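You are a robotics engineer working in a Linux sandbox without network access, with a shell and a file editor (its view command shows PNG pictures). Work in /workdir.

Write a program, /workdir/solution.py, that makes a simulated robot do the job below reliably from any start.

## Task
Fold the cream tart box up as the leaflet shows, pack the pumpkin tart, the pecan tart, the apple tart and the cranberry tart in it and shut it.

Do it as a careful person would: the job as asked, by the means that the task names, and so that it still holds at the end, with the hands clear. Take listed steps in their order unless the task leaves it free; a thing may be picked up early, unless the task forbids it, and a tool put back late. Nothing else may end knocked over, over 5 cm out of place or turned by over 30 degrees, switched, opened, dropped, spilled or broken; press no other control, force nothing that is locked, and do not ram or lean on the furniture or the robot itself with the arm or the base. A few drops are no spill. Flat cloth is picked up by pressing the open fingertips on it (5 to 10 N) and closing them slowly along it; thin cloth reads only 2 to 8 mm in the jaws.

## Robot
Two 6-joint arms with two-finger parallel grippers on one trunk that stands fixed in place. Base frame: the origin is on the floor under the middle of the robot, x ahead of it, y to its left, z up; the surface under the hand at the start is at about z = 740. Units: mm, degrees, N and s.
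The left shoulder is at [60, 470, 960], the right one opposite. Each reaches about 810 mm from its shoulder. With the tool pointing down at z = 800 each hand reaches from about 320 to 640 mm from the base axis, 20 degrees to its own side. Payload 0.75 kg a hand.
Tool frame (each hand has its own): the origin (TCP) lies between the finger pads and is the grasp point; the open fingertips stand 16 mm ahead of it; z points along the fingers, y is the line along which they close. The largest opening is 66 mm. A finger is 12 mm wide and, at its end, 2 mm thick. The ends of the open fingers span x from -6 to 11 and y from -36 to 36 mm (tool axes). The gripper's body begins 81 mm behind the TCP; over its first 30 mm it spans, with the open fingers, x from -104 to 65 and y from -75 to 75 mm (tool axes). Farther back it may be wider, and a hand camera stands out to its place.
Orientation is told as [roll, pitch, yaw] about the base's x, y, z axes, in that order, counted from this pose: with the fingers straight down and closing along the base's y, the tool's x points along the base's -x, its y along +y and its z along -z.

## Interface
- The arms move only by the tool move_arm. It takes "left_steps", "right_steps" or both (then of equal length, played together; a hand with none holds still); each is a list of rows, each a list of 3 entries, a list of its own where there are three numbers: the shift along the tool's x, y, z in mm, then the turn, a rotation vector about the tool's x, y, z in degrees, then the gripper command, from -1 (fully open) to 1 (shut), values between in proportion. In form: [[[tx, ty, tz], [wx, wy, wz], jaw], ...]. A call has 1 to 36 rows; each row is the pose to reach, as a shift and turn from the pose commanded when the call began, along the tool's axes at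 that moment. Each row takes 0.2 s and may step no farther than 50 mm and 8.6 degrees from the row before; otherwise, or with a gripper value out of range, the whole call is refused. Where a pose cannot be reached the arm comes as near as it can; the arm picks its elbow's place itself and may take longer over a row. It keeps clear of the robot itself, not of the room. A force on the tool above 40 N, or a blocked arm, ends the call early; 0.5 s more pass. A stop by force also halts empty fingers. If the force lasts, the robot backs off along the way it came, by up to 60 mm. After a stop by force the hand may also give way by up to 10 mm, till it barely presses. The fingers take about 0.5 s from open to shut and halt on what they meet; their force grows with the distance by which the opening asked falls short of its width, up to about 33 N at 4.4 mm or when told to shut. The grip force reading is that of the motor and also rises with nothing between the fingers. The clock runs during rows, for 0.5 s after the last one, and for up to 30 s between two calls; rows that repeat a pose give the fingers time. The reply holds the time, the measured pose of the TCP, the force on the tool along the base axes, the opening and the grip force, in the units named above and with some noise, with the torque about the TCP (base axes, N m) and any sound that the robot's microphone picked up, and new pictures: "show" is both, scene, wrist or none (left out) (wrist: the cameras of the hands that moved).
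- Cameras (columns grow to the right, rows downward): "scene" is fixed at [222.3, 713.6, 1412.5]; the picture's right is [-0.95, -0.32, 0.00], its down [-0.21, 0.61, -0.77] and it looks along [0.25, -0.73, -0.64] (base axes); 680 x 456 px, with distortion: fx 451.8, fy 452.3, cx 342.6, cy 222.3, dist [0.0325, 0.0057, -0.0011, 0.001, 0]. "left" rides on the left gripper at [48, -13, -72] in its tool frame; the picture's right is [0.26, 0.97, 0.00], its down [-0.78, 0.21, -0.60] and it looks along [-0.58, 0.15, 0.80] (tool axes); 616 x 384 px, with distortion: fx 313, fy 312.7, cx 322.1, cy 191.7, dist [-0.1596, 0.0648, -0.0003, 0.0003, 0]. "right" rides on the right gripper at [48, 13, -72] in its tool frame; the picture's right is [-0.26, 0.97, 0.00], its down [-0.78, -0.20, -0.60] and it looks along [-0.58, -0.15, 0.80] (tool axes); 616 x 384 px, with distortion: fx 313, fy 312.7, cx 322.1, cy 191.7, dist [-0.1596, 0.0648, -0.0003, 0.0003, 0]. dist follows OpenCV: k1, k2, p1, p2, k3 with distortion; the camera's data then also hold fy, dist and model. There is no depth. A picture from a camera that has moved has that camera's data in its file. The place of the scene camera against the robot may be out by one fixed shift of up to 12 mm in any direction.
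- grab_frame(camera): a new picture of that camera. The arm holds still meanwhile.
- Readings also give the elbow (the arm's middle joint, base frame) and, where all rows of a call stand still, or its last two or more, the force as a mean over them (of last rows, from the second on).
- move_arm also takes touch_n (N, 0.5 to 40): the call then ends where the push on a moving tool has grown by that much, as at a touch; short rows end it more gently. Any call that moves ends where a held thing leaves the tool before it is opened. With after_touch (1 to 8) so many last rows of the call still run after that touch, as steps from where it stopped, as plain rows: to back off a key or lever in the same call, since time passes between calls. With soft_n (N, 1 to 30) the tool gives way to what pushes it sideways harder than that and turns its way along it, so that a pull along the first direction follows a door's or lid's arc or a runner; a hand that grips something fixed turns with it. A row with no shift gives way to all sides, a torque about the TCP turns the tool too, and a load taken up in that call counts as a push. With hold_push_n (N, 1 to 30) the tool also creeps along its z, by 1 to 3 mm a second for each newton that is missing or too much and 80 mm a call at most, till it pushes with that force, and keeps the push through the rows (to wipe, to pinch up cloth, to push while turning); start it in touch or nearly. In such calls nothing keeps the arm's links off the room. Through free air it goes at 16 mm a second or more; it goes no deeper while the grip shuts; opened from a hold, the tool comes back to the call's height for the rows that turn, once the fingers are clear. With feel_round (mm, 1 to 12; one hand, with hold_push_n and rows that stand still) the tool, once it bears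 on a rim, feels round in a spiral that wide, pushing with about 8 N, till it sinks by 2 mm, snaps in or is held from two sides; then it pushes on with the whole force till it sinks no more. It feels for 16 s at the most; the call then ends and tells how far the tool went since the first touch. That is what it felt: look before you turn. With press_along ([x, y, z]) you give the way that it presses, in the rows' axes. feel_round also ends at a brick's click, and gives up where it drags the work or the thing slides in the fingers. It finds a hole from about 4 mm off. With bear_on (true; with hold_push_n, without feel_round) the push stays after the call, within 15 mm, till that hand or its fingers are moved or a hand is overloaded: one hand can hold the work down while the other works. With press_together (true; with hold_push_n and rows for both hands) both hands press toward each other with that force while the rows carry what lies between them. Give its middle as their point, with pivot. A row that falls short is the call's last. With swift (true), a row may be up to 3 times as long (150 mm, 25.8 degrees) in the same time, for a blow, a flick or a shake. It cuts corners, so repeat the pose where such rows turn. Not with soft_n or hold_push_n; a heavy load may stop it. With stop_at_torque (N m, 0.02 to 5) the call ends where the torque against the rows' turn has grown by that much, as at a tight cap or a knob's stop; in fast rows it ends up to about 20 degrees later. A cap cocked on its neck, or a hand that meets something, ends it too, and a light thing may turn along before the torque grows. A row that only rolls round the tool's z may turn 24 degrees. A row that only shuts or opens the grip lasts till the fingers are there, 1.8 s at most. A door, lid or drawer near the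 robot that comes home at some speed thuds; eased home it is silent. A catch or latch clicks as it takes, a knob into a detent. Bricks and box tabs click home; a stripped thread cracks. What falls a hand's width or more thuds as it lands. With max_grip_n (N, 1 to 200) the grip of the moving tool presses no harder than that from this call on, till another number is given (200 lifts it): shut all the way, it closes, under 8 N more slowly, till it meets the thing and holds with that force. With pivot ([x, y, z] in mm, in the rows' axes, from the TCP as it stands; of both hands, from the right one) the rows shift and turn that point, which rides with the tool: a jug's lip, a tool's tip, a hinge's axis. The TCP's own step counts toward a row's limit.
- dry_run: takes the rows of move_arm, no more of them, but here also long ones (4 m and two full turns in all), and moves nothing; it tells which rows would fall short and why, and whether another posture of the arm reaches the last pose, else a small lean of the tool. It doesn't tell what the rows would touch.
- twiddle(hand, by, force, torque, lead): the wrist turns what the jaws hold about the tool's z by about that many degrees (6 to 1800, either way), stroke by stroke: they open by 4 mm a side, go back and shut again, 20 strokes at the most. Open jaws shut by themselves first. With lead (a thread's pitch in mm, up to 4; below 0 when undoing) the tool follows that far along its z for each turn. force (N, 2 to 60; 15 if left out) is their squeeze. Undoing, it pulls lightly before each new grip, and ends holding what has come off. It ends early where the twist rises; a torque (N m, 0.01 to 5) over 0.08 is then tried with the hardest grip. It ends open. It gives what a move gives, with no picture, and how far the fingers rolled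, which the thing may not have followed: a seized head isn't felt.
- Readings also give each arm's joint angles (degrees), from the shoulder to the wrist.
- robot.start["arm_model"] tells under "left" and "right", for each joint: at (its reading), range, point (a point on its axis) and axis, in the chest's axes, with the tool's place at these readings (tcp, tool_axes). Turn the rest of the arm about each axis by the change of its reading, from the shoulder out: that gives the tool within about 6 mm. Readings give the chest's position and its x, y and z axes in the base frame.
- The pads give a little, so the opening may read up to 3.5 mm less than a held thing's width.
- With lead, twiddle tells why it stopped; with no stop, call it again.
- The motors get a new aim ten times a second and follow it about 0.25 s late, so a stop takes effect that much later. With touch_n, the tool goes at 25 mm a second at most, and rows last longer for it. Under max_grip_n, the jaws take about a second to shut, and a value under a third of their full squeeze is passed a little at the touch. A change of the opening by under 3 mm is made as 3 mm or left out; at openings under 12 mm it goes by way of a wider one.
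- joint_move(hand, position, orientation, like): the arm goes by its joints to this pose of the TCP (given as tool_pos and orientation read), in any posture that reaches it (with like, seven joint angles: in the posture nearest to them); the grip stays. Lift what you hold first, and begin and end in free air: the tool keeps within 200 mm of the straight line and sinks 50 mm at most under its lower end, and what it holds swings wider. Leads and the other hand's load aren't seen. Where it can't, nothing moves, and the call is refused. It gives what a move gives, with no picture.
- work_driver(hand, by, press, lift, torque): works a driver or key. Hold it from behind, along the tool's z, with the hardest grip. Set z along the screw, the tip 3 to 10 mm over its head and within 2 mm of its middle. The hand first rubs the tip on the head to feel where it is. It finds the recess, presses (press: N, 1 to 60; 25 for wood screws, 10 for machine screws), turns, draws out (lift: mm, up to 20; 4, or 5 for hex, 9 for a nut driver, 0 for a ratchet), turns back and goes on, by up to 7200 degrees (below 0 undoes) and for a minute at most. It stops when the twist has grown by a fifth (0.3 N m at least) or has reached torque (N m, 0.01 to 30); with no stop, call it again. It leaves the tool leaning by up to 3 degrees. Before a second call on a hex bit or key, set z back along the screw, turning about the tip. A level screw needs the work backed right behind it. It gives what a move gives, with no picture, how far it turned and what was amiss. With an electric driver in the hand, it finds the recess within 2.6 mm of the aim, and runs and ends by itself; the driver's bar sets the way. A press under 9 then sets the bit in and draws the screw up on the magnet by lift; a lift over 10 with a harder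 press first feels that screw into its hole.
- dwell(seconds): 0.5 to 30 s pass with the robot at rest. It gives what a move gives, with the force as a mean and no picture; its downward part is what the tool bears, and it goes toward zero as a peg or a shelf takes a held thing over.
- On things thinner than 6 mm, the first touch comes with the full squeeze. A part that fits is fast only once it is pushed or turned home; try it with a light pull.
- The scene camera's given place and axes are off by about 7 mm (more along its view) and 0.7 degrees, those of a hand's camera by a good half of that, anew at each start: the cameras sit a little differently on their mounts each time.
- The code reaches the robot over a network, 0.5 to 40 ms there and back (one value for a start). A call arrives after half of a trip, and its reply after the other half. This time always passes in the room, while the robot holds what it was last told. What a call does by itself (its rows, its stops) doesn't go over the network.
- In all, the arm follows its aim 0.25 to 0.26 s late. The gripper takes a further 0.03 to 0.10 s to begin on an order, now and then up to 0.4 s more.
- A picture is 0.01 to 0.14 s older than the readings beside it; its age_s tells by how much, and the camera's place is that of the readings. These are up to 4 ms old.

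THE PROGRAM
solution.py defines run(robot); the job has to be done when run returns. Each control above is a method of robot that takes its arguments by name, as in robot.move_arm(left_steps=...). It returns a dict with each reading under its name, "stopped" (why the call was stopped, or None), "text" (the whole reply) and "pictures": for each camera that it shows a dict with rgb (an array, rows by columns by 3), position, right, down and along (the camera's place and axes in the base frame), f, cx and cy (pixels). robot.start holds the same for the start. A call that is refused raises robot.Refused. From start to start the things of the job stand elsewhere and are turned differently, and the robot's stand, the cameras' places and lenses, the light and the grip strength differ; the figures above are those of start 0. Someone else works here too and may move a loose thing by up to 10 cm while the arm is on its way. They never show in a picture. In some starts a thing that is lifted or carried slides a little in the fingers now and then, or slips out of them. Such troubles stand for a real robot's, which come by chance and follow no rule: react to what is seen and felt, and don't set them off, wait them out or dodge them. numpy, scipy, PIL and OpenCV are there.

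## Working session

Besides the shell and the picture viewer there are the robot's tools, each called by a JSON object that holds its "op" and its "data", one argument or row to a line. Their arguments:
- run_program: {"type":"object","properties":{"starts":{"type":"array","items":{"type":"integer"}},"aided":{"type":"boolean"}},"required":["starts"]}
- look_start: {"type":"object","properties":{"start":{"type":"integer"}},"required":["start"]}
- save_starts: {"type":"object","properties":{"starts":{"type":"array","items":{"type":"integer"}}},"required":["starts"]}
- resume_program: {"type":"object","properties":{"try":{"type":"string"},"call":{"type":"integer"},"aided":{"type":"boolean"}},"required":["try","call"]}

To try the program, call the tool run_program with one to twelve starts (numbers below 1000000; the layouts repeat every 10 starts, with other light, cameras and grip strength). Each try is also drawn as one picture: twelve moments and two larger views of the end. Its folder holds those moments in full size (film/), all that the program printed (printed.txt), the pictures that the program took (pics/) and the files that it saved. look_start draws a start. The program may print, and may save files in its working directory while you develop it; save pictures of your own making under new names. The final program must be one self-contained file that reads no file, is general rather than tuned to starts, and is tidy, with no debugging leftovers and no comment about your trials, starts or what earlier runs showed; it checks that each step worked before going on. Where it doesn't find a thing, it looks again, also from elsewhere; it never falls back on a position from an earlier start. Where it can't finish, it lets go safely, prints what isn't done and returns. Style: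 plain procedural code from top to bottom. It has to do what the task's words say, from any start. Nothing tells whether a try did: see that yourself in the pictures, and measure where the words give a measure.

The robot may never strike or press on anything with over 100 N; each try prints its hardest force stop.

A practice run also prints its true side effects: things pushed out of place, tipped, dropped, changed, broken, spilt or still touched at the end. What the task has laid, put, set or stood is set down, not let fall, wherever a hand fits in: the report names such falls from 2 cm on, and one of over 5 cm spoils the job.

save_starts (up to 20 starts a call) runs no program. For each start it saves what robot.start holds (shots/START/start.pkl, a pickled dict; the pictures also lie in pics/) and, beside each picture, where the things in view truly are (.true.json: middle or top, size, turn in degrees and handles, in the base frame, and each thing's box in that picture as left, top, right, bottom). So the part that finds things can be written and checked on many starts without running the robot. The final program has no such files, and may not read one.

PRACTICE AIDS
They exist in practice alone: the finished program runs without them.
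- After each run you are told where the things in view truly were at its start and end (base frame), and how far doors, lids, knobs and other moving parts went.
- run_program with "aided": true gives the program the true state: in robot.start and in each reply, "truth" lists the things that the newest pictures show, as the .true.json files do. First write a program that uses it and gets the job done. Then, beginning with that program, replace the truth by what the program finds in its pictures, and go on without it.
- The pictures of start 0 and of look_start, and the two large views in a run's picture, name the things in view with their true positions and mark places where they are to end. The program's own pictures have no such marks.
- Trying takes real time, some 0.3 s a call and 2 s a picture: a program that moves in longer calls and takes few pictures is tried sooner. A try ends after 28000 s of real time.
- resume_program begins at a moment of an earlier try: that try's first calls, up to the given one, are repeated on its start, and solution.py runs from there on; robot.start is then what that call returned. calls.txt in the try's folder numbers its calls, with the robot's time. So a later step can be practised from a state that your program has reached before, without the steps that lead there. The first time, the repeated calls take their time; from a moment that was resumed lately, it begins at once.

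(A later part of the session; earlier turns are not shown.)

{"op": "look_start", "data": {
  "start": 6
}}

```text
time_s: 0.0
left_tool_pos: [381.4, 168.5, 971.1]
left_orientation: [0.6, 0.6, -0.2]
left_force: [0.3, -0.1, 0.0]
left_wrist_torque: [0.01, 0.01, 0.02]
left_opening: 65.9
left_finger_force: 0.0
left_joint angles: [43.2, 17.9, 0.0, 82.9, 0.0, 80.1, 42.9]
left_elbow: [169.1, 368.0, 1227.0]
right_tool_pos: [315.5, -158.1, 1031.0]
right_orientation: [-0.7, 0.6, 0.2]
right_force: [-0.5, -0.8, 0.2]
right_wrist_torque: [-0.04, 0.0, 0.01]
right_opening: 65.9
right_finger_force: 0.0
right_joint angles: [50.7, 9.2, 0.0, 83.7, 0.0, 88.0, 50.4]
right_elbow: [128.1, -387.0, 1246.9]
chest position: [0.0, 0.2, 960.1]
chest axes: [[1.0, 0.0, 0.0], [0.0, 1.0, 0.0], [0.0, 0.0, 1.0]]
pictures: runs/002_start6/pics/000_scene.png, runs/002_start6/pics/000_right.png, runs/002_start6/pics/000_left.png
```

View /workdir/runs/002_start6/pics/000_scene.png

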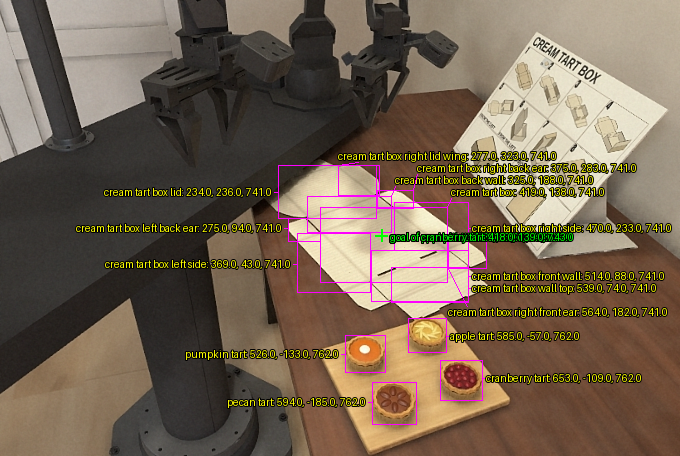

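```bash
cd /workdir; python3 -c "
import cv2, numpy as np
ims=[np.hstack([cv2.imread(f'shots/{i}/pics/000_{c}.png') for c in ['left','right']]) for i in range(10)]
cv2.imwrite('v/a.png', np.vstack(ims[0:4]))
cv2.imwrite('v/b.png', np.vstack(ims[4:8]))
im=cv2.imread('shots/6/pics/000_scene.png')
cv2.imwrite('v/c.png', cv2.resize(im[20:270,430:680],None,fx=4,fy=4,interpolation=cv2.INTER_CUBIC))
"
```

```text
(no output)
```

View /workdir/v/a.png

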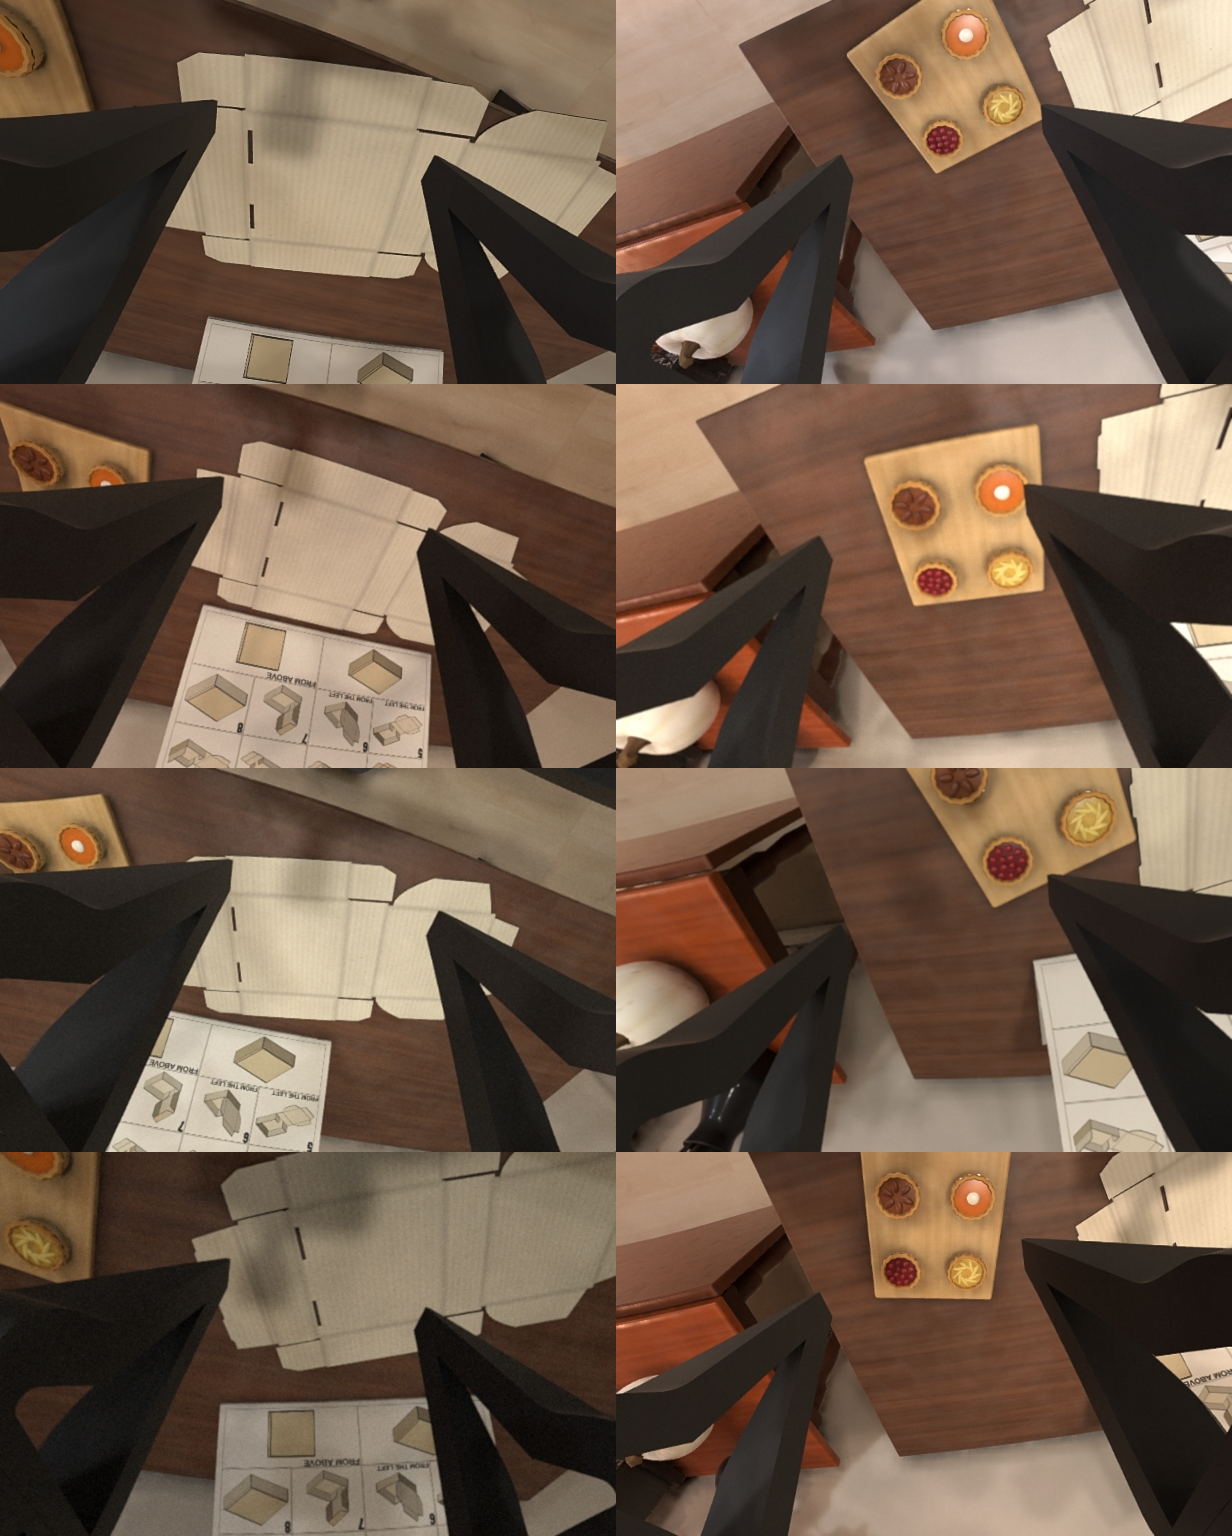

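View /workdir/v/b.png

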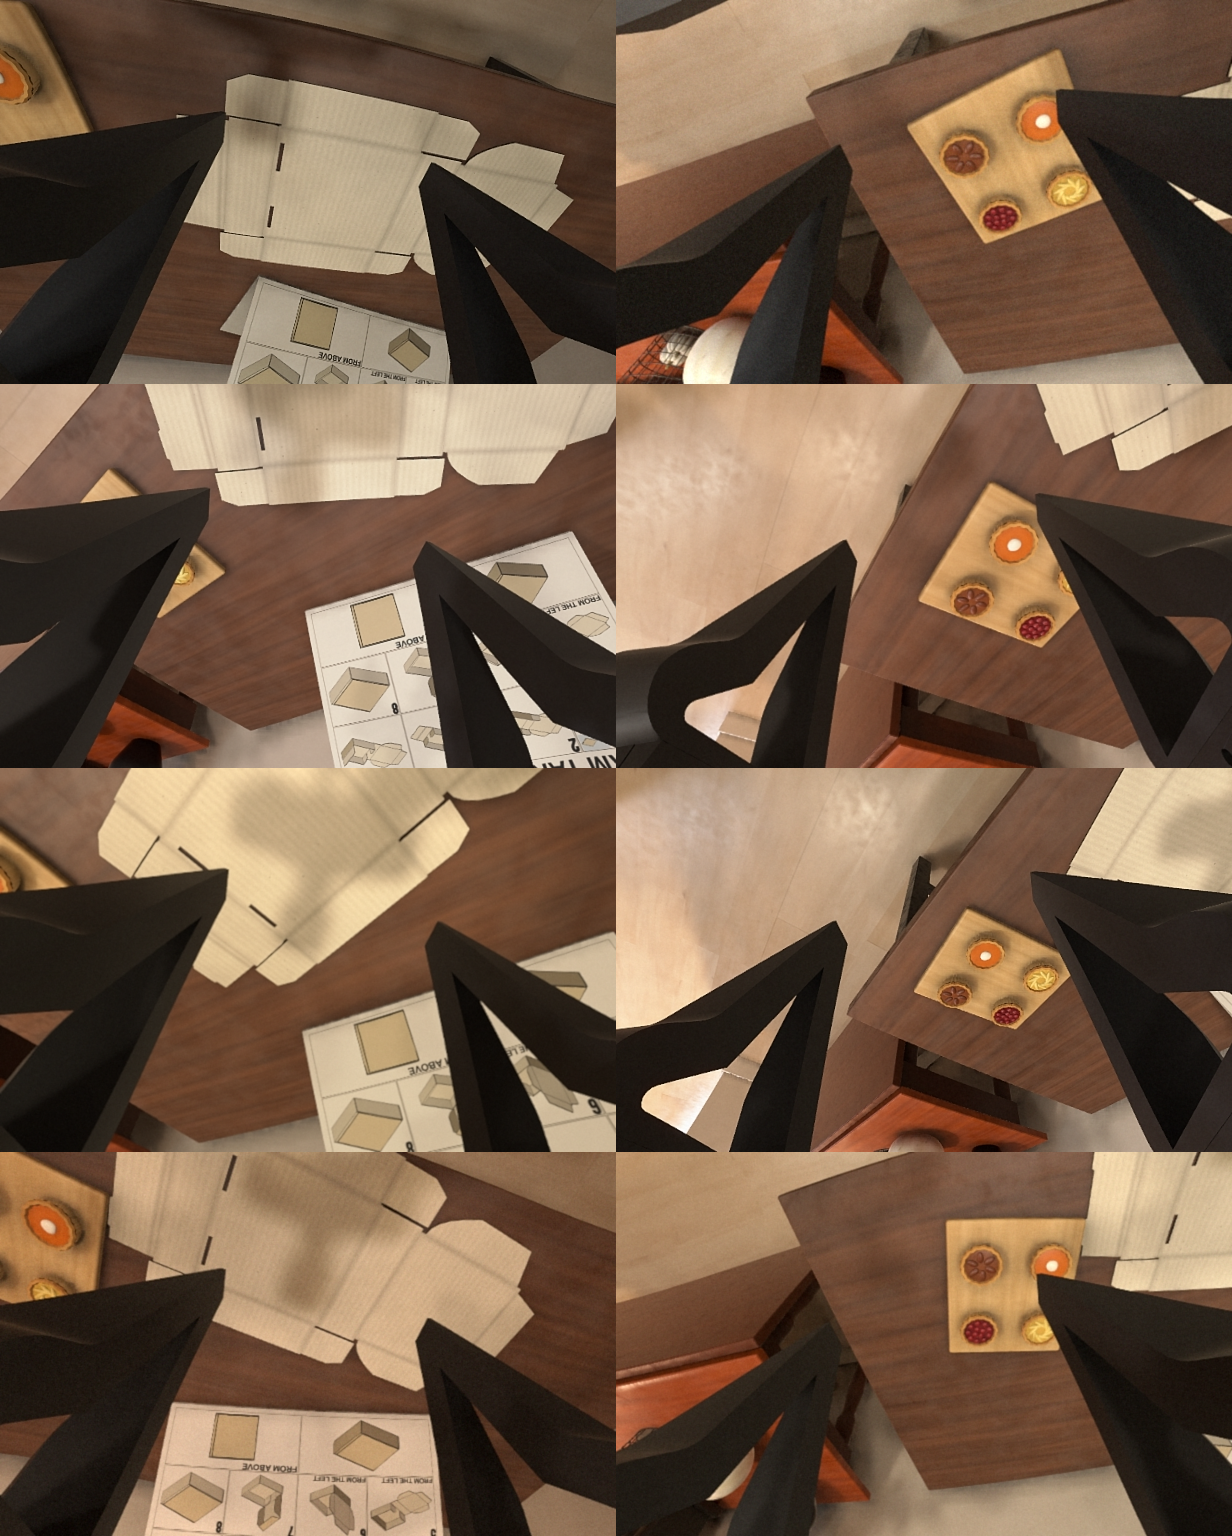

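```bash
cd /workdir; pip list 2>/dev/null | head -50; which gcc g++ cc; cat > lib0.py <<'EOF'
import numpy as np, cv2, time, json, pickle, os
from scipy.spatial.transform import Rotation as Rot
R0 = np.diag([-1., 1., -1.])
def rot_of(o): return Rot.from_euler('xyz', o, degrees=True).as_matrix() @ R0
def ori_of(R): return Rot.from_matrix(R @ R0.T).as_euler('xyz', degrees=True)
class S: pass
st = S()
def init(robot):
    st.robot = robot; st.last = robot.start
    st.cmd = {h: (np.array(robot.start[h+'_tool_pos'], float), rot_of(robot.start[h+'_orientation'])) for h in ('left','right')}
    st.jaw = {'left': -1., 'right': -1.}
def meas(h): return np.array(st.last[h+'_tool_pos'], float), rot_of(st.last[h+'_orientation'])
def go(targets, speed=40., show=None, **kw):
    n = 1
    for h,(p,R,j) in targets.items():
        p0,Rc = st.cmd[h]
        n = max(n, int(np.ceil(np.linalg.norm(np.array(p)-p0)/speed)), int(np.ceil(np.degrees(Rot.from_matrix(Rc.T@R).magnitude())/8.)))
    args = {}
    for h,(p,R,j) in targets.items():
        p0,Rc = st.cmd[h]
        d = Rc.T@(np.array(p)-p0); w = Rot.from_matrix(Rc.T@R).as_rotvec(degrees=True)
        if j is not None: st.jaw[h] = j
        args[h+'_steps'] = [[(d*k/n).tolist(), (w*k/n).tolist(), st.jaw[h]] for k in range(1,n+1)]
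        st.cmd[h] = (np.array(p,float), R)
    if show: args['show'] = show
    t=time.time()
    st.last = st.robot.move_arm(**args, **kw)
    print('rows', n, 'real', round(time.time()-t,2))
    return st.last
EOF
cat > solution.py <<'EOF'
import sys, os
def run(robot):
    print(os.getcwd(), os.listdir('.'), sys.path, [m for m in dir(robot) if not m.startswith('_')])
    from lib0 import init, go, rot_of, st, meas
    import time
    init(robot)
    print(robot.start.keys())
    print(robot.start.get('truth'))
    r = go({'left': ([430, 20, 1080], rot_of([0,0,0]), None)}, show='both')
    print(r['text']); print(r.keys()); print(r.get('truth'))
    r = go({'left': ([480, 60, 1000], rot_of([0,-20,0]), None)}, show='wrist')
    print(r['text'])
    r = go({'left': ([520, 60, 1000], rot_of([0,-10,0]), 1)}, show='wrist')
    print(r['text'])
    r = go({'left': ([400, 100, 1000], rot_of([0,30,0]), -1)}, show='wrist')
    print(r['text']); print(r.get('truth'))
    r = go({'left': ([370, 230, 950], rot_of([0,30,0]), -1)}, show='wrist')
    print(r['text']); print(r.get('truth'))
    t=time.time()
    r = robot.grab_frame(camera='scene'); print(r.keys(), r['text'], time.time()-t)
    r = robot.dry_run(left_steps=[[[0,0,100],[0,0,0],-1],[[-600,0,100],[0,0,0],-1]]); print(r)
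EOF
```

```text
which: no gcc in (/usr/local/sbin:/usr/local/bin:/usr/sbin:/usr/bin:/sbin:/bin)
which: no g++ in (/usr/local/sbin:/usr/local/bin:/usr/sbin:/usr/bin:/sbin:/bin)
which: no cc in (/usr/local/sbin:/usr/local/bin:/usr/sbin:/usr/bin:/sbin:/bin)
```

{"op": "run_program", "data": {
  "starts": [0],
  "aided": true
}}

```text
start 0: the program crashed; ended at 0 s after 0 calls; force stops 0; side effects: none; picture: runs/003_start0/film.png
truly, at the start (base frame, mm): cream tart box middle [425.0, 19.0, 741.0], turned 13.0 degrees; pumpkin tart middle [360.0, -273.0, 762.0], turned -77.0 degrees; cream tart box inside top [424.0, 21.0, 743.0], turned 13.0 degrees; pecan tart middle [379.0, -356.0, 762.0], turned -37.0 degrees; apple tart middle [454.0, -252.0, 762.0], turned 3.0 degrees; cranberry tart middle [472.0, -335.0, 762.0], turned 43.0 degrees; cream tart box left side middle [321.0, -5.0, 741.0], turned to 0.0 degrees (shut 90.0, open 0.0); cream tart box left front ear middle [345.0, -110.0, 741.0], turned to -0.0 degrees (shut 90.0, open 0.0); cream tart box left back ear middle [296.0, 99.0, 741.0], turned to 0.0 degrees (shut 90.0, open 0.0); cream tart box front wall middle [449.0, -85.0, 741.0], turned to -0.0 degrees (shut 90.0, open 0.0); cream tart box back wall middle [400.0, 124.0, 741.0], turned to -0.0 degrees (shut 90.0, open 0.0); cream tart box wall top middle [456.0, -113.0, 741.0], turned to -0.0 degrees (shut 90.0, open 0.0); cream tart box inner wall middle [463.0, -141.0, 741.0], turned to -0.0 degrees (shut 90.0, open 0.0); cream tart box left lid wing middle [282.0, 204.0, 741.0], turned to 0.0 degrees (shut 90.0, open 0.0); serving board middle [416.0, -304.0, 746.0], turned -77.0 degrees; cream tart box right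 side middle [529.0, 44.0, 741.0], turned to -0.0 degrees (shut 90.0, open 0.0)
truly, at the end (base frame, mm): cream tart box middle [425.0, 19.0, 741.0], turned 13.0 degrees; pumpkin tart middle [360.0, -273.0, 762.0], turned -77.0 degrees; cream tart box inside top [424.0, 21.0, 743.0], turned 13.0 degrees; pecan tart middle [379.0, -356.0, 762.0], turned -37.0 degrees; apple tart middle [454.0, -252.0, 762.0], turned 3.0 degrees; cranberry tart middle [472.0, -335.0, 762.0], turned 43.0 degrees; cream tart box left side middle [321.0, -5.0, 741.0], turned to 0.0 degrees (shut 90.0, open 0.0); cream tart box left front ear middle [345.0, -110.0, 741.0], turned to -0.0 degrees (shut 90.0, open 0.0); cream tart box left back ear middle [296.0, 99.0, 741.0], turned to 0.0 degrees (shut 90.0, open 0.0); cream tart box front wall middle [449.0, -85.0, 741.0], turned to -0.0 degrees (shut 90.0, open 0.0); cream tart box back wall middle [400.0, 124.0, 741.0], turned to -0.0 degrees (shut 90.0, open 0.0); cream tart box wall top middle [456.0, -113.0, 741.0], turned to -0.0 degrees (shut 90.0, open 0.0); cream tart box inner wall middle [463.0, -141.0, 741.0], turned to -0.0 degrees (shut 90.0, open 0.0); cream tart box left lid wing middle [282.0, 204.0, 741.0], turned to 0.0 degrees (shut 90.0, open 0.0); serving board middle [416.0, -304.0, 746.0], turned -77.0 degrees; cream tart box right side middle [529.0, 44.0, 741.0], turned to -0.0 degrees (shut 90.0, open 0.0)
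truly, parts that move: cream tart box left side turns from 90 (shut) to 0 (open) degrees: 0 at the start, 0 to 0 on the way, 0 at the end; cream tart box left front ear turns from 90 (shut) to 0 (open) degrees: -0 at the start, -0 to -0 on the way, -0 at the end; cream tart box left back ear turns from 90 (shut) to 0 (open) degrees: 0 at the start, 0 to 0 on the way, 0 at the end; cream tart box front wall turns from 90 (shut) to 0 (open) degrees: -0 at the start, -0 to -0 on the way, -0 at the end; cream tart box back wall turns from 90 (shut) to 0 (open) degrees: -0 at the start, -0 to -0 on the way, -0 at the end; cream tart box wall top turns from 90 (shut) to 0 (open) degrees: -0 at the start, -0 to -0 on the way, -0 at the end; cream tart box inner wall turns from 90 (shut) to 0 (open) degrees: -0 at the start, -0 to -0 on the way, -0 at the end; cream tart box left lid wing turns from 90 (shut) to 0 (open) degrees: 0 at the start, 0 to 0 on the way, 0 at the end
Traceback (most recent call last):
  File "solution.py", line 4, in run
    from lib0 import init, go, rot_of, st, meas
ModuleNotFoundError: No module named 'lib0'
```

```bash
cd /workdir; sed -i "s|    print(os.getcwd().*|    sys.path.insert(0,'/workdir')|; s|    print(robot.start.get('truth'))||; s|; print(r.get('truth'))|; import json; json.dump(r.get('truth'), open('t%d.json'%int(r['time_s']*10),'w'))|" solution.py; cat solution.py
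```

```text
import sys, os
def run(robot):
    sys.path.insert(0,'/workdir')
    from lib0 import init, go, rot_of, st, meas
    import time
    init(robot)
    print(robot.start.keys())

    r = go({'left': ([430, 20, 1080], rot_of([0,0,0]), None)}, show='both')
    print(r['text']); print(r.keys()); import json; json.dump(r.get('truth'), open('t%d.json'%int(r['time_s']*10),'w'))
    r = go({'left': ([480, 60, 1000], rot_of([0,-20,0]), None)}, show='wrist')
    print(r['text'])
    r = go({'left': ([520, 60, 1000], rot_of([0,-10,0]), 1)}, show='wrist')
    print(r['text'])
    r = go({'left': ([400, 100, 1000], rot_of([0,30,0]), -1)}, show='wrist')
    print(r['text']); import json; json.dump(r.get('truth'), open('t%d.json'%int(r['time_s']*10),'w'))
    r = go({'left': ([370, 230, 950], rot_of([0,30,0]), -1)}, show='wrist')
    print(r['text']); import json; json.dump(r.get('truth'), open('t%d.json'%int(r['time_s']*10),'w'))
    t=time.time()
    r = robot.grab_frame(camera='scene'); print(r.keys(), r['text'], time.time()-t)
    r = robot.dry_run(left_steps=[[[0,0,100],[0,0,0],-1],[[-600,0,100],[0,0,0],-1]]); print(r)
```

{"op": "run_program", "data": {
  "starts": [0],
  "aided": true
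}}

```text
start 0: the program ran to its end; ended at 7 s after 7 calls; force stops 0; side effects: none; picture: runs/004_start0/film.png
truly, at the start (base frame, mm): cream tart box middle [425.0, 19.0, 741.0], turned 13.0 degrees; pumpkin tart middle [360.0, -273.0, 762.0], turned -77.0 degrees; cream tart box inside top [424.0, 21.0, 743.0], turned 13.0 degrees; pecan tart middle [379.0, -356.0, 762.0], turned -37.0 degrees; apple tart middle [454.0, -252.0, 762.0], turned 3.0 degrees; cranberry tart middle [472.0, -335.0, 762.0], turned 43.0 degrees; cream tart box left side middle [321.0, -5.0, 741.0], turned to 0.0 degrees (shut 90.0, open 0.0); cream tart box left front ear middle [345.0, -110.0, 741.0], turned to -0.0 degrees (shut 90.0, open 0.0); cream tart box left back ear middle [296.0, 99.0, 741.0], turned to 0.0 degrees (shut 90.0, open 0.0); cream tart box front wall middle [449.0, -85.0, 741.0], turned to -0.0 degrees (shut 90.0, open 0.0); cream tart box back wall middle [400.0, 124.0, 741.0], turned to -0.0 degrees (shut 90.0, open 0.0); cream tart box wall top middle [456.0, -113.0, 741.0], turned to -0.0 degrees (shut 90.0, open 0.0); cream tart box inner wall middle [463.0, -141.0, 741.0], turned to -0.0 degrees (shut 90.0, open 0.0); cream tart box left lid wing middle [282.0, 204.0, 741.0], turned to 0.0 degrees (shut 90.0, open 0.0); serving board middle [416.0, -304.0, 746.0], turned -77.0 degrees; cream tart box right side middle [529.0, 44.0, 741.0], turned to -0.0 degrees (shut 90.0, open 0.0)
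truly, at the end (base frame, mm): cream tart box middle [425.0, 19.0, 741.0], turned 13.0 degrees; pumpkin tart middle [360.0, -273.0, 762.0], turned -77.0 degrees; cream tart box inside top [424.0, 21.0, 743.0], turned 13.0 degrees; pecan tart middle [379.0, -356.0, 762.0], turned -37.0 degrees; apple tart middle [454.0, -252.0, 762.0], turned 3.0 degrees; cranberry tart middle [472.0, -335.0, 762.0], turned 43.0 degrees; cream tart box left lid wing middle [282.0, 204.0, 741.0], turned to 0.0 degrees (shut 90.0, open 0.0); cream tart box lid middle [377.0, 223.0, 741.0], turned to 0.0 degrees (shut 90.0, open 0.0); cream tart box left back ear middle [296.0, 99.0, 741.0], turned to 0.0 degrees (shut 90.0, open 0.0); cream tart box lid flap middle [355.0, 318.0, 741.0], turned to 0.0 degrees (shut 90.0, open 0.0); cream tart box back wall middle [400.0, 124.0, 741.0], turned to -0.0 degrees (shut 90.0, open 0.0); cream tart box right lid wing middle [470.0, 248.0, 741.0], turned to 0.0 degrees (shut 90.0, open 0.0); cream tart box left side middle [321.0, -5.0, 741.0], turned to 0.0 degrees (shut 90.0, open 0.0); cream tart box right back ear middle [504.0, 148.0, 741.0], turned to 0.0 degrees (shut 90.0, open 0.0); serving board middle [416.0, -304.0, 746.0], turned -77.0 degrees; cream tart box right side middle [529.0, 44.0, 741.0], turned to -0.0 degrees (shut 90.0, open 0.0)
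truly, parts that move: cream tart box left side turns from 90 (shut) to 0 (open) degrees: 0 at the start, 0 to 0 on the way, 0 at the end; cream tart box left front ear turns from 90 (shut) to 0 (open) degrees: -0 at the start, -0 to -0 on the way, -0 at the end; cream tart box left back ear turns from 90 (shut) to 0 (open) degrees: 0 at the start, 0 to 0 on the way, 0 at the end; cream tart box front wall turns from 90 (shut) to 0 (open) degrees: -0 at the start, -0 to -0 on the way, -0 at the end; cream tart box back wall turns from 90 (shut) to 0 (open) degrees: -0 at the start, -0 to -0 on the way, -0 at the end; cream tart box wall top turns from 90 (shut) to 0 (open) degrees: -0 at the start, -0 to -0 on the way, -0 at the end; cream tart box inner wall turns from 90 (shut) to 0 (open) degrees: -0 at the start, -0 to -0 on the way, -0 at the end; cream tart box left lid wing turns from 90 (shut) to 0 (open) degrees: 0 at the start, 0 to 0 on the way, 0 at the end
0, 743.0], 'size': [136.0, 126.0], 'yaw': 13.0}, {'name': 'pecan tart', 'centre': [379.0, -356.0, 762.0], 'size': [52.0, 52.0, 20.0], 'yaw': -37.0, 'tilt': 0, 'foot_top_z': [752.0, 772.0]}, {'name': 'apple tart', 'centre': [454.0, -252.0, 762.0], 'size': [52.0, 52.0, 20.0], 'yaw': 3.0, 'tilt': 0, 'foot_top_z': [752.0, 772.0]}, {'name': 'cranberry tart', 'centre': [472.0, -335.0, 762.0], 'size': [52.0, 52.0, 20.0], 'yaw': 43.0, 'tilt': 0, 'foot_top_z': [752.0, 772.0]}, {'name': 'cream tart box left lid wing', 'centre': [282.0, 204.0, 741.0], 'handles': [[264.0, 212.0, 741.0]], 'moves': 'turns', 'axis': [-0.23, 0.97, 0.0], 'pivot': [302.0, 206.0, 741.0], 'now': 0.0, 'shut_open': [90.0, 0.0]}, {'name': 'cream tart box lid', 'centre': [377.0, 223.0, 741.0], 'moves': 'turns', 'axis': [0.97, 0.23, 0.0], 'pivot':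 [394.0, 149.0, 741.0], 'now': 0.0, 'shut_open': [90.0, 0.0]}, {'name': 'cream tart box left back ear', 'centre': [296.0, 99.0, 741.0], 'handles': [[301.0, 123.0, 741.0]], 'moves': 'turns', 'axis': [0.97, 0.23, 0.0], 'pivot': [302.0, 71.0, 741.0], 'now': 0.0, 'shut_open': [90.0, 0.0]}, {'name': 'cream tart box lid flap', 'centre': [355.0, 318.0, 741.0], 'handles': [[351.0, 332.0, 741.0]], 'moves': 'turns', 'axis': [0.97, 0.23, 0.0], 'pivot': [359.0, 297.0, 741.0], 'now': 0.0, 'shut_open': [90.0, 0.0]}, {'name': 'cream tart box back wall', 'centre': [400.0, 124.0, 741.0], 'moves': 'turns', 'axis': [0.97, 0.23, 0.0], 'pivot': [406.0, 99.0, 741.0], 'now': -0.0, 'shut_open': [90.0, 0.0]}, {'name': 'cream tart box right lid wing', 'centre': [470.0, 248.0, 741.0], 'handles': [[482.0, 264.0, 741.0]], 'moves': 'turns', 'axis': [0.23, -0.97, 0.0], 'pivot': [452.0, 241.0, 741.0], 'now': 0.0, 'shut_open': [90.0, 0.0]}, {'name': 'cream tart box left side', 'centre': [321.0, -5.0, 741.0], 'moves': 'turns', 'axis': [-0.23, 0.97, 0.0], 'pivot': [345.0, 1.0, 741.0], 'now': 0.0, 'shut_open': [90.0, 0.0]}, {'name': 'cream tart box right back ear', 'centre': [504.0, 148.0, 741.0], 'handles': [[495.0, 168.0, 741.0]], 'moves': 'turns', 'axis': [0.97, 0.23, 0.0], 'pivot': [512.0, 120.0, 741.0], 'now': 0.0, 'shut_open': [90.0, 0.0]}, {'name': 'serving board', 'centre': [416.0, -304.0, 746.0], 'size': [170.0, 200.0, 12.0], 'yaw': -77.0, 'tilt': 0, 'foot_top_z': [740.0, 752.0]}, {'name': 'cream tart box right side', 'centre': [529.0, 44.0, 741.0], 'moves': 'turns', 'axis': [0.23, -0.97, 0.0], 'pivot': [504.0, 38.0, 741.0], 'now': -0.0, 'shut_open': [90.0, 0.0]}], 'pictures': {}}
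```

```bash
cd /workdir; ls -R runs/004_start0; cut -c1-420 runs/004_start0/printed.txt | grep -v '^right_\|chest'; cat runs/004_start0/calls.txt
```

```text
runs/004_start0:
calls.txt
film
film.png
pics
printed.txt
solution.py
t16.json
t55.json
t69.json

runs/004_start0/film:
00_0s.png
01_0s.png
02_2s.png
03_2s.png
04_2s.png
05_7s.png
06_7s.png
07_7s.png
08_7s.png
09_7s.png
10_7s.png
11_7s.png

runs/004_start0/pics:
000_left.json
000_left.png
000_right.json
000_right.png
000_scene.json
000_scene.png
001_left.json
001_left.png
001_scene.json
001_scene.png
002_left.json
002_left.png
003_left.json
003_left.png
004_left.json
004_left.png
005_left.json
005_left.png
007_scene.json
007_scene.png
rows 6 real 2.77
time_s: 1.6
left_tool_pos: [350.1, 0.1, 999.1]
left_orientation: [0.9, 0.6, 0.1]
left_force: [1.9, -1.2, -0.3]
left_wrist_torque: [0.08, 0.08, 0.02]
left_opening: 66.0
left_finger_force: 0.0
left_joint angles: [58.3, 53.0, 0.0, 16.3, 0.1, 111.8, 58.3]
left_elbow: [205.0, 236.0, 1092.9]
left hand out of reach, approached as far as the arm can: row 3 (row 3: the arm is stretched; short by 12.0 mm and 0.0 degrees)
left joints allow a turn about the tool's z of: [230.0, -110.0]
dict_keys(['stopped', 'text', 'time_s', 'left_tool_pos', 'left_orientation', 'left_force', 'left_wrist_torque', 'left_opening', 'left_finger_force', 'left_joint angles', 'left_elbow', 'left hand out of reach, approached as far as the arm can', 'right_tool_pos', 'right_orientation', 'right_force', 'right_wrist_torque', 'right_opening', 'right_finger_force', 'right_joint angles', 'right_elbow', "left joints allow a tur
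rows 3 real 2.02
time_s: 2.9
left_tool_pos: [395.2, 41.2, 913.3]
left_orientation: [1.6, -18.2, -1.0]
left_force: [4.5, -6.2, -0.3]
left_wrist_torque: [0.05, 0.05, 0.03]
left_opening: 66.0
left_finger_force: 0.0
left_joint angles: [57.8, 34.8, 0.0, 68.6, -17.3, 68.7, 62.2]
left_elbow: [176.9, 283.9, 1172.1]
left joints allow a turn about the tool's z of: [230.0, -110.0]
rows 2 real 1.23
time_s: 4.0
left_tool_pos: [439.6, 41.9, 926.0]
left_orientation: [0.1, -10.0, 0.3]
left_force: [-4.1, 6.4, -0.9]
left_wrist_torque: [-0.08, -0.07, 0.02]
left_opening: 0.0
left_finger_force: 24.7
left_joint angles: [51.2, 43.7, 0.0, 48.7, -7.9, 81.5, 52.2]
left_elbow: [217.1, 275.1, 1136.1]
left joints allow a turn about the tool's z of: [220.0, -120.0]
rows 5 real 2.21
time_s: 5.5
left_tool_pos: [321.6, 79.1, 917.0]
left_orientation: [1.1, 30.2, 0.4]
left_force: [5.2, -5.8, -2.0]
left_wrist_torque: [-0.03, -0.09, 0.05]
left_opening: 66.0
left_finger_force: 0.1
left_joint angles: [47.4, 40.8, 0.0, 60.5, 21.4, 100.1, 47.3]
left_elbow: [222.9, 292.9, 1148.1]
left joints allow a turn about the tool's z of: [220.0, -120.0]
rows 4 real 2.23
time_s: 6.9
left_tool_pos: [289.0, 209.0, 872.5]
left_orientation: [0.2, 31.0, 0.1]
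left_force: [3.2, -2.9, -1.2]
left_wrist_torque: [-0.02, 0.07, 0.01]
left_opening: 66.0
left_finger_force: 0.1
left_joint angles: [38.2, 23.4, 0.0, 100.6, 18.7, 81.8, 31.3]
left_elbow: [197.1, 362.0, 1212.0]
left joints allow a turn about the tool's z of: [200.0, -140.0]
dict_keys(['stopped', 'text', 'taken', 'truth', 'pictures']) taken 0.988743782043457
{'stopped': None, 'text': 'left hand would fall short: row 2 (row 2: joint 2 at its end (1 is at the shoulder); short by 358.0 mm and 0.0 degrees; no clear posture reaches the last pose from here)', 'left hand would fall short': 'row 2 (row 2: joint 2 at its end (1 is at the shoulder); short by 358.0 mm and 0.0 degrees; no clear posture reaches the last pose from here)', 'truth': [{'name': 'cream tart box', 'centre':
1 1.6 s move_arm
2 2.9 s move_arm
3 4.0 s move_arm
4 5.5 s move_arm
5 6.9 s move_arm
6 7.0 s grab_frame
7 7.0 s dry_run
```

View /workdir/runs/004_start0/film.png

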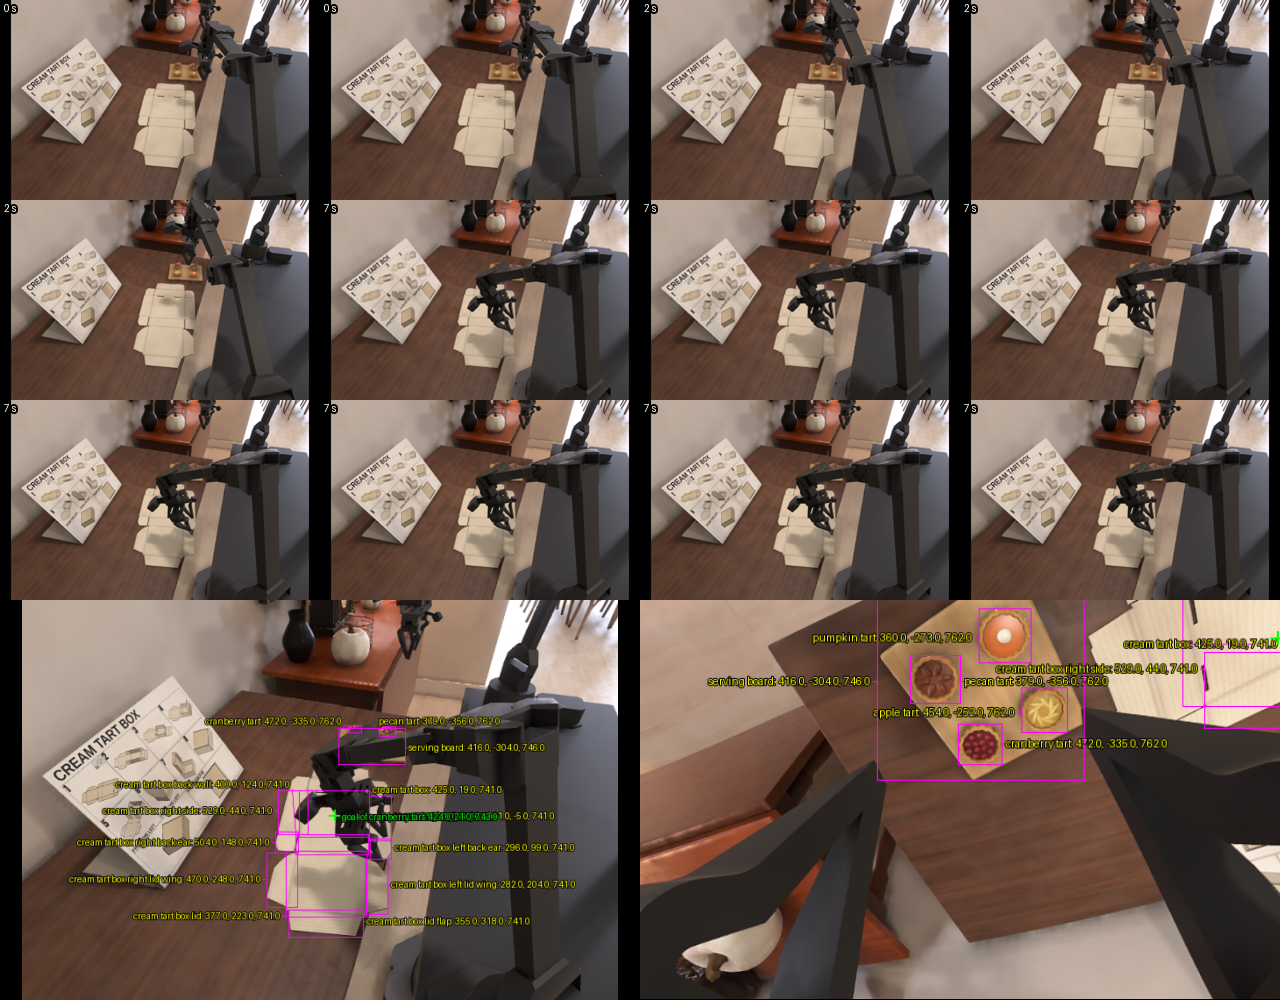

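```bash
cd /workdir; python3 -c "
import cv2, numpy as np
ims=[cv2.imread(f'runs/004_start0/pics/00{i}_left.png')[::-1,::-1] for i in range(2,6)]
cv2.imwrite('v/a.png', np.vstack([np.hstack(ims[0:2]),np.hstack(ims[2:4])]))
"
```

```text
(no output)
```

View /workdir/v/a.png

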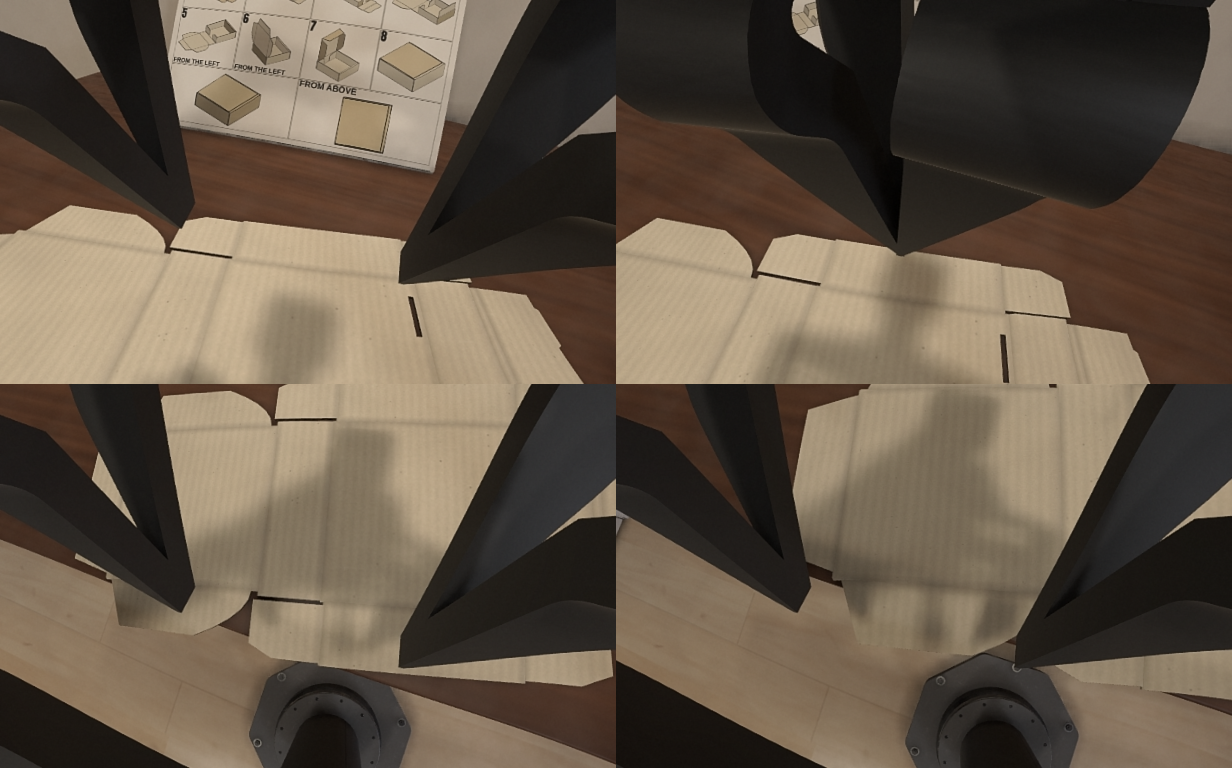

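```bash
cd /workdir; cat > kin.py <<'EOF'
import numpy as np
from scipy.spatial.transform import Rotation as Rot
R0 = np.diag([-1., 1., -1.])
def rot_of(o): return Rot.from_euler('xyz', o, degrees=True).as_matrix() @ R0
def ori_of(R): return Rot.from_matrix(R @ R0.T).as_euler('xyz', degrees=True)
def rx(a): a=np.radians(a); c,s=np.cos(a),np.sin(a); return np.array([[1,0,0],[0,c,-s],[0,s,c]])
def ry(a): a=np.radians(a); c,s=np.cos(a),np.sin(a); return np.array([[c,0,s],[0,1,0],[-s,0,c]])
def rz(a): a=np.radians(a); c,s=np.cos(a),np.sin(a); return np.array([[c,-s,0],[s,c,0],[0,0,1]])
def unit(v): v=np.asarray(v,float); return v/np.linalg.norm(v)
SH={'left':np.array([60,470,960.]),'right':np.array([60,-470,960.])}
SG={'left':-1,'right':1}
L1,L2,L3,BEND=np.hypot(300,60),300.,199.8,np.degrees(np.arctan2(60,300))
LO=np.array([-175,-104,2,-175,-105,-175.]); HI=np.array([175,70,178,175,126,175.])
def q6(q7): return np.delete(np.asarray(q7,float),2)
def fk(h,q,full=False):
    s=SG[h]
    A=rz(s*q[0])@ry(q[1]); e=SH[h]+A@[60,0,300]
    B=A@ry(q[2]); w=e+B@[0,0,L2]
    R=B@rz(s*q[3])@ry(q[4])@rz(s*q[5])
    p=w+R[:,2]*L3
    return (p,R,e,w) if full else (p,R)
def ik(h,p,R,near=None):
    s=SG[h]; w=np.asarray(p)-R[:,2]*L3-SH[h]
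    r=np.hypot(w[0],w[1]); d=np.linalg.norm(w)
    c=(d*d-L1*L1-L2*L2)/(2*L1*L2)
    if abs(c)>1: return None
    el=np.degrees(np.arccos(c))
    a=np.degrees(np.arctan2(r,w[2])-np.arctan2(L2*np.sin(np.radians(el)),L1+L2*c))
    q1=s*np.degrees(np.arctan2(w[1],w[0])); q2=a-BEND; q3=el+BEND
    M=(rz(s*q1)@ry(q2+q3)).T@R
    q5=np.degrees(np.arccos(np.clip(M[2,2],-1,1)))
    q4=s*np.degrees(np.arctan2(M[1,2],M[0,2])); q7=s*np.degrees(np.arctan2(M[2,1],-M[2,0]))
    A=np.array([q1,q2,q3,q4,q5,q7])
    if near is not None:
        wrap=lambda x:(x+180)%360-180
        Bq=np.array([q1,q2,q3,wrap(q4+180),-q5,wrap(q7+180)])
        if np.abs(Bq-near).sum()<np.abs(A-near).sum(): return Bq
    return A
def reach(h,p,R): return np.linalg.norm(np.asarray(p)-R[:,2]*L3-SH[h])
def tool(z,x=None,y=None):
    z=unit(z)
    if x is not None:
        x=unit(x-z*np.dot(x,z)); return np.column_stack([x,np.cross(z,x),z])
    y=unit(y-z*np.dot(y,z)); return np.column_stack([np.cross(y,z),y,z])
EOF
python3 -c "
from kin import *
import pickle
for i in (0,5):
  s=pickle.load(open(f'shots/{i}/start.pkl','rb'))
  for h in ('left','right'):
    q=q6(s[h+'_joint angles']); p,R=fk(h,q); print(p.round(1),s[h+'_tool_pos'],ori_of(R).round(1),s[h+'_orientation'],ik(h,p,R).round(1),q)
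p,R=fk('left',q6([38.2, 23.4, 0.0, 100.6, 18.7, 81.8, 31.3]));print(p,ori_of(R))
"

```

```text
[286.7 -19.3 943.3] [286.6, -18.8, 943.7] [ 0.9  0.5 -0.4] [0.9, 0.5, -0.3] [65.1 41.2 49.4  0.1 90.4 64.7] [65.1 41.2 49.4  0.1 90.4 64.7]
[ 339.4 -305.2 1049.2] [338.8, -305.3, 1048.8] [-0.4  0.6  0.2] [-0.5, 0.6, 0.1] [30.6 -6.2 99.2 -0.1 87.7 30.4] [30.6 -6.2 99.2 -0.1 87.7 30.4]
[ 325.3  136.5 1040.1] [325.2, 137.1, 1040.3] [ 0.7  0.6 -0.3] [0.7, 0.6, -0.2] [51.5 13.7 75.8  0.  91.4 51.2] [51.5 13.7 75.8  0.  91.4 51.2]
[ 390.2 -146.   974.9] [389.9, -146.4, 975.3] [-0.7  0.6  0.3] [-0.7, 0.5, 0.3] [44.5 22.1 75.7 -0.1 83.1 44.2] [44.5 22.1 75.7 -0.1 83.1 44.2]
[289.39617522 208.8022185  872.51073393] [ 0.14965216 31.01810931  0.10116907]
```

```bash
cd /workdir; cat > lib1.py <<'EOF'
import numpy as np, cv2, time, json, pickle, os
from kin import *
class S: pass
st = S()
HANDS=('left','right')
CAM={'left':(np.array([48,-13,-72.]),np.array([[0.2588,0.9659,0],[-0.775,0.2077,-0.597],[-0.5766,0.1545,0.8023]]).T),
     'right':(np.array([48,13,-72.]),np.array([[-0.2588,0.9659,0],[-0.775,-0.2077,-0.597],[-0.5766,-0.1545,0.8023]]).T)}
def init(robot):
    st.robot = robot; st.last = robot.start; st.log=[]
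    st.cmd = {h: meas(h) for h in HANDS}
    st.jaw = {h: 1-2*robot.start[h+'_opening']/66. if robot.start[h+'_opening']<65 else -1. for h in HANDS}
def meas(h,r=None):
    r=r or st.last
    return np.array(r[h+'_tool_pos'], float), rot_of(r[h+'_orientation'])
def ang(Ra,Rb): return np.degrees(Rot.from_matrix(Ra.T@Rb).magnitude())
def lerp(a,b,t):
    return (a[0]+(b[0]-a[0])*t, a[1]@Rot.from_rotvec(Rot.from_matrix(a[1].T@b[1]).as_rotvec()*t).as_matrix(), a[2]+(b[2]-a[2])*t)
def play(paths, step=30., turn=8., show=None, hold=0, tag='', **kw):
    """paths: hand -> list of (p,R,jaw), equal lengths"""
    cur={h:(st.cmd[h][0],st.cmd[h][1],st.jaw[h]) for h in paths}
    rows={h:[] for h in paths}
    for i in range(len(next(iter(paths.values())))):
        nxt={}
        for h in paths:
            p,R,j=paths[h][i]
            nxt[h]=(cur[h][0] if p is None else np.array(p,float), cur[h][1] if R is None else R, cur[h][2] if j is None else j)
        n=max(1,*[int(np.ceil(max(np.linalg.norm(nxt[h][0]-cur[h][0])/step, ang(nxt[h][1],cur[h][1])/turn)-1e-6)) for h in paths])
        for h in paths: rows[h]+= [lerp(cur[h],nxt[h],k/n) for k in range(1,n+1)]
        cur=nxt
    for h in paths:
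        rows[h]+=[rows[h][-1]]*hold
        bad=[i for i,(p,R,j) in enumerate(rows[h]) if ik(h,p,R) is None]
        if bad: print('UNREACHABLE',tag,h,bad,max(reach(h,p,R) for p,R,j in rows[h]))
    N=len(rows[h])
    for a in range(0,N,36):
        args={}
        for h in paths:
            p0,Rc=st.cmd[h]
            args[h+'_steps']=[[(Rc.T@(p-p0)).tolist(), Rot.from_matrix(Rc.T@R).as_rotvec(degrees=True).tolist(), float(np.clip(j,-1,1))] for p,R,j in rows[h][a:a+36]]
        if show and a+36>=N: args['show']=show
        r=st.last=st.robot.move_arm(**args,**kw)
        short=[l for l in r['text'].split('\n') if 'out of reach' in l or 'sound' in l.lower() or 'heard' in l]
        for h in paths:
            p,R,j=rows[h][min(a+36,N)-1]; st.cmd[h]=(p,R); st.jaw[h]=j
            if r['stopped'] or any('out of reach' in l for l in short): st.cmd[h]=meas(h)
        rec(r,tag)
        if r['stopped'] or short: print('  !!',tag,r['stopped'],short)
        if r['stopped']: break
    return r
def rec(r,tag=''):
    d={k:v for k,v in r.items() if k!='text'}; d['cmd']=dict(st.cmd); d['tag']=tag; d['text']=r['text']
    d['state']={k:st.last[k] for k in st.last if k.startswith(('left_','right_'))}
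    st.log.append(d)
def save(): pickle.dump(st.log,open('log.pkl','wb'))
def go(h,p=None,R=None,jaw=None,**kw): return play({h:[(p,R,jaw)]},**kw)
def grab(c,tag=''):
    r=st.robot.grab_frame(camera=c); rec(r,tag); return r
def look_pose(h,cam,target,xhint):
    """tool pose so the camera is at cam looking at target, picture's up toward xhint"""
    al=unit(np.array(target,float)-cam); dn=-np.array(xhint,float); dn=unit(dn-al*np.dot(al,dn)); C=np.column_stack([np.cross(dn,al),dn,al])
    U,_,Vt=np.linalg.svd(C@CAM[h][1].T); R=U@Vt
    return np.array(cam,float)-R@CAM[h][0],R
EOF
cat > solution.py <<'EOF'
import sys; sys.path.insert(0,'/workdir')
from lib1 import *
def run(robot):
    init(robot); rec(robot.start,'start')
    # leaflet
    for cam,t in (([500,130,1020],[740,130,900]),([540,170,1000],[740,190,910]),([540,90,990],[760,60,910]),([520,130,940],[700,130,840])):
        p,R=look_pose('left',cam,t,[0,0,-1]); print(p,ik('left',p,R)); go('left',p,R,-1,show='wrist',tag='leaf')
    # blank
    U=rz(13)[:,0];V=rz(13)[:,1];C=np.array([425,19,743.])
    for u,v,hh in ((0,0,290),(0,140,290),(0,250,260),(-60,290,150),(60,290,150),(90,200,150),(-90,200,150),(-90,120,150),(90,110,170),(70,0,170),(-80,0,160),(-80,-80,170)):
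        t=C+u*U+v*V
        best=None
        for lean in (0,10,20,30,40):
            d=unit(np.r_[t[:2]-SH['left'][:2],0]); cam=t+hh*(np.array([0,0,1.])-d*np.tan(np.radians(lean)))
            p,R=look_pose('left',cam,t,-d)
            if reach('left',p,R)<590 and ik('left',p,R)[4]<120: break
        print(lean,p,ik('left',p,R)); go('left',p,R,-1,show='wrist',tag='blank')
    go('left',[330,200,950],rot_of([0,0,0]))
    for u,v,hh in ((0,-60,280),(0,-140,200),(-60,-140,150),(60,-130,150),(0,-180,130),(-80,-60,150),(0,-320,220)):
        t=C+u*U+v*V
        for lean in (0,10,20,30,40):
            d=unit(np.r_[t[:2]-SH['right'][:2],0]); cam=t+hh*(np.array([0,0,1.])-d*np.tan(np.radians(lean)))
            p,R=look_pose('right',cam,t,-d)
            if reach('right',p,R)<590 and ik('right',p,R)[4]<120: break
        print(lean,p,ik('right',p,R)); go('right',p,R,-1,show='wrist',tag='blank')
    save()
EOF
```

```text
(no output)
```

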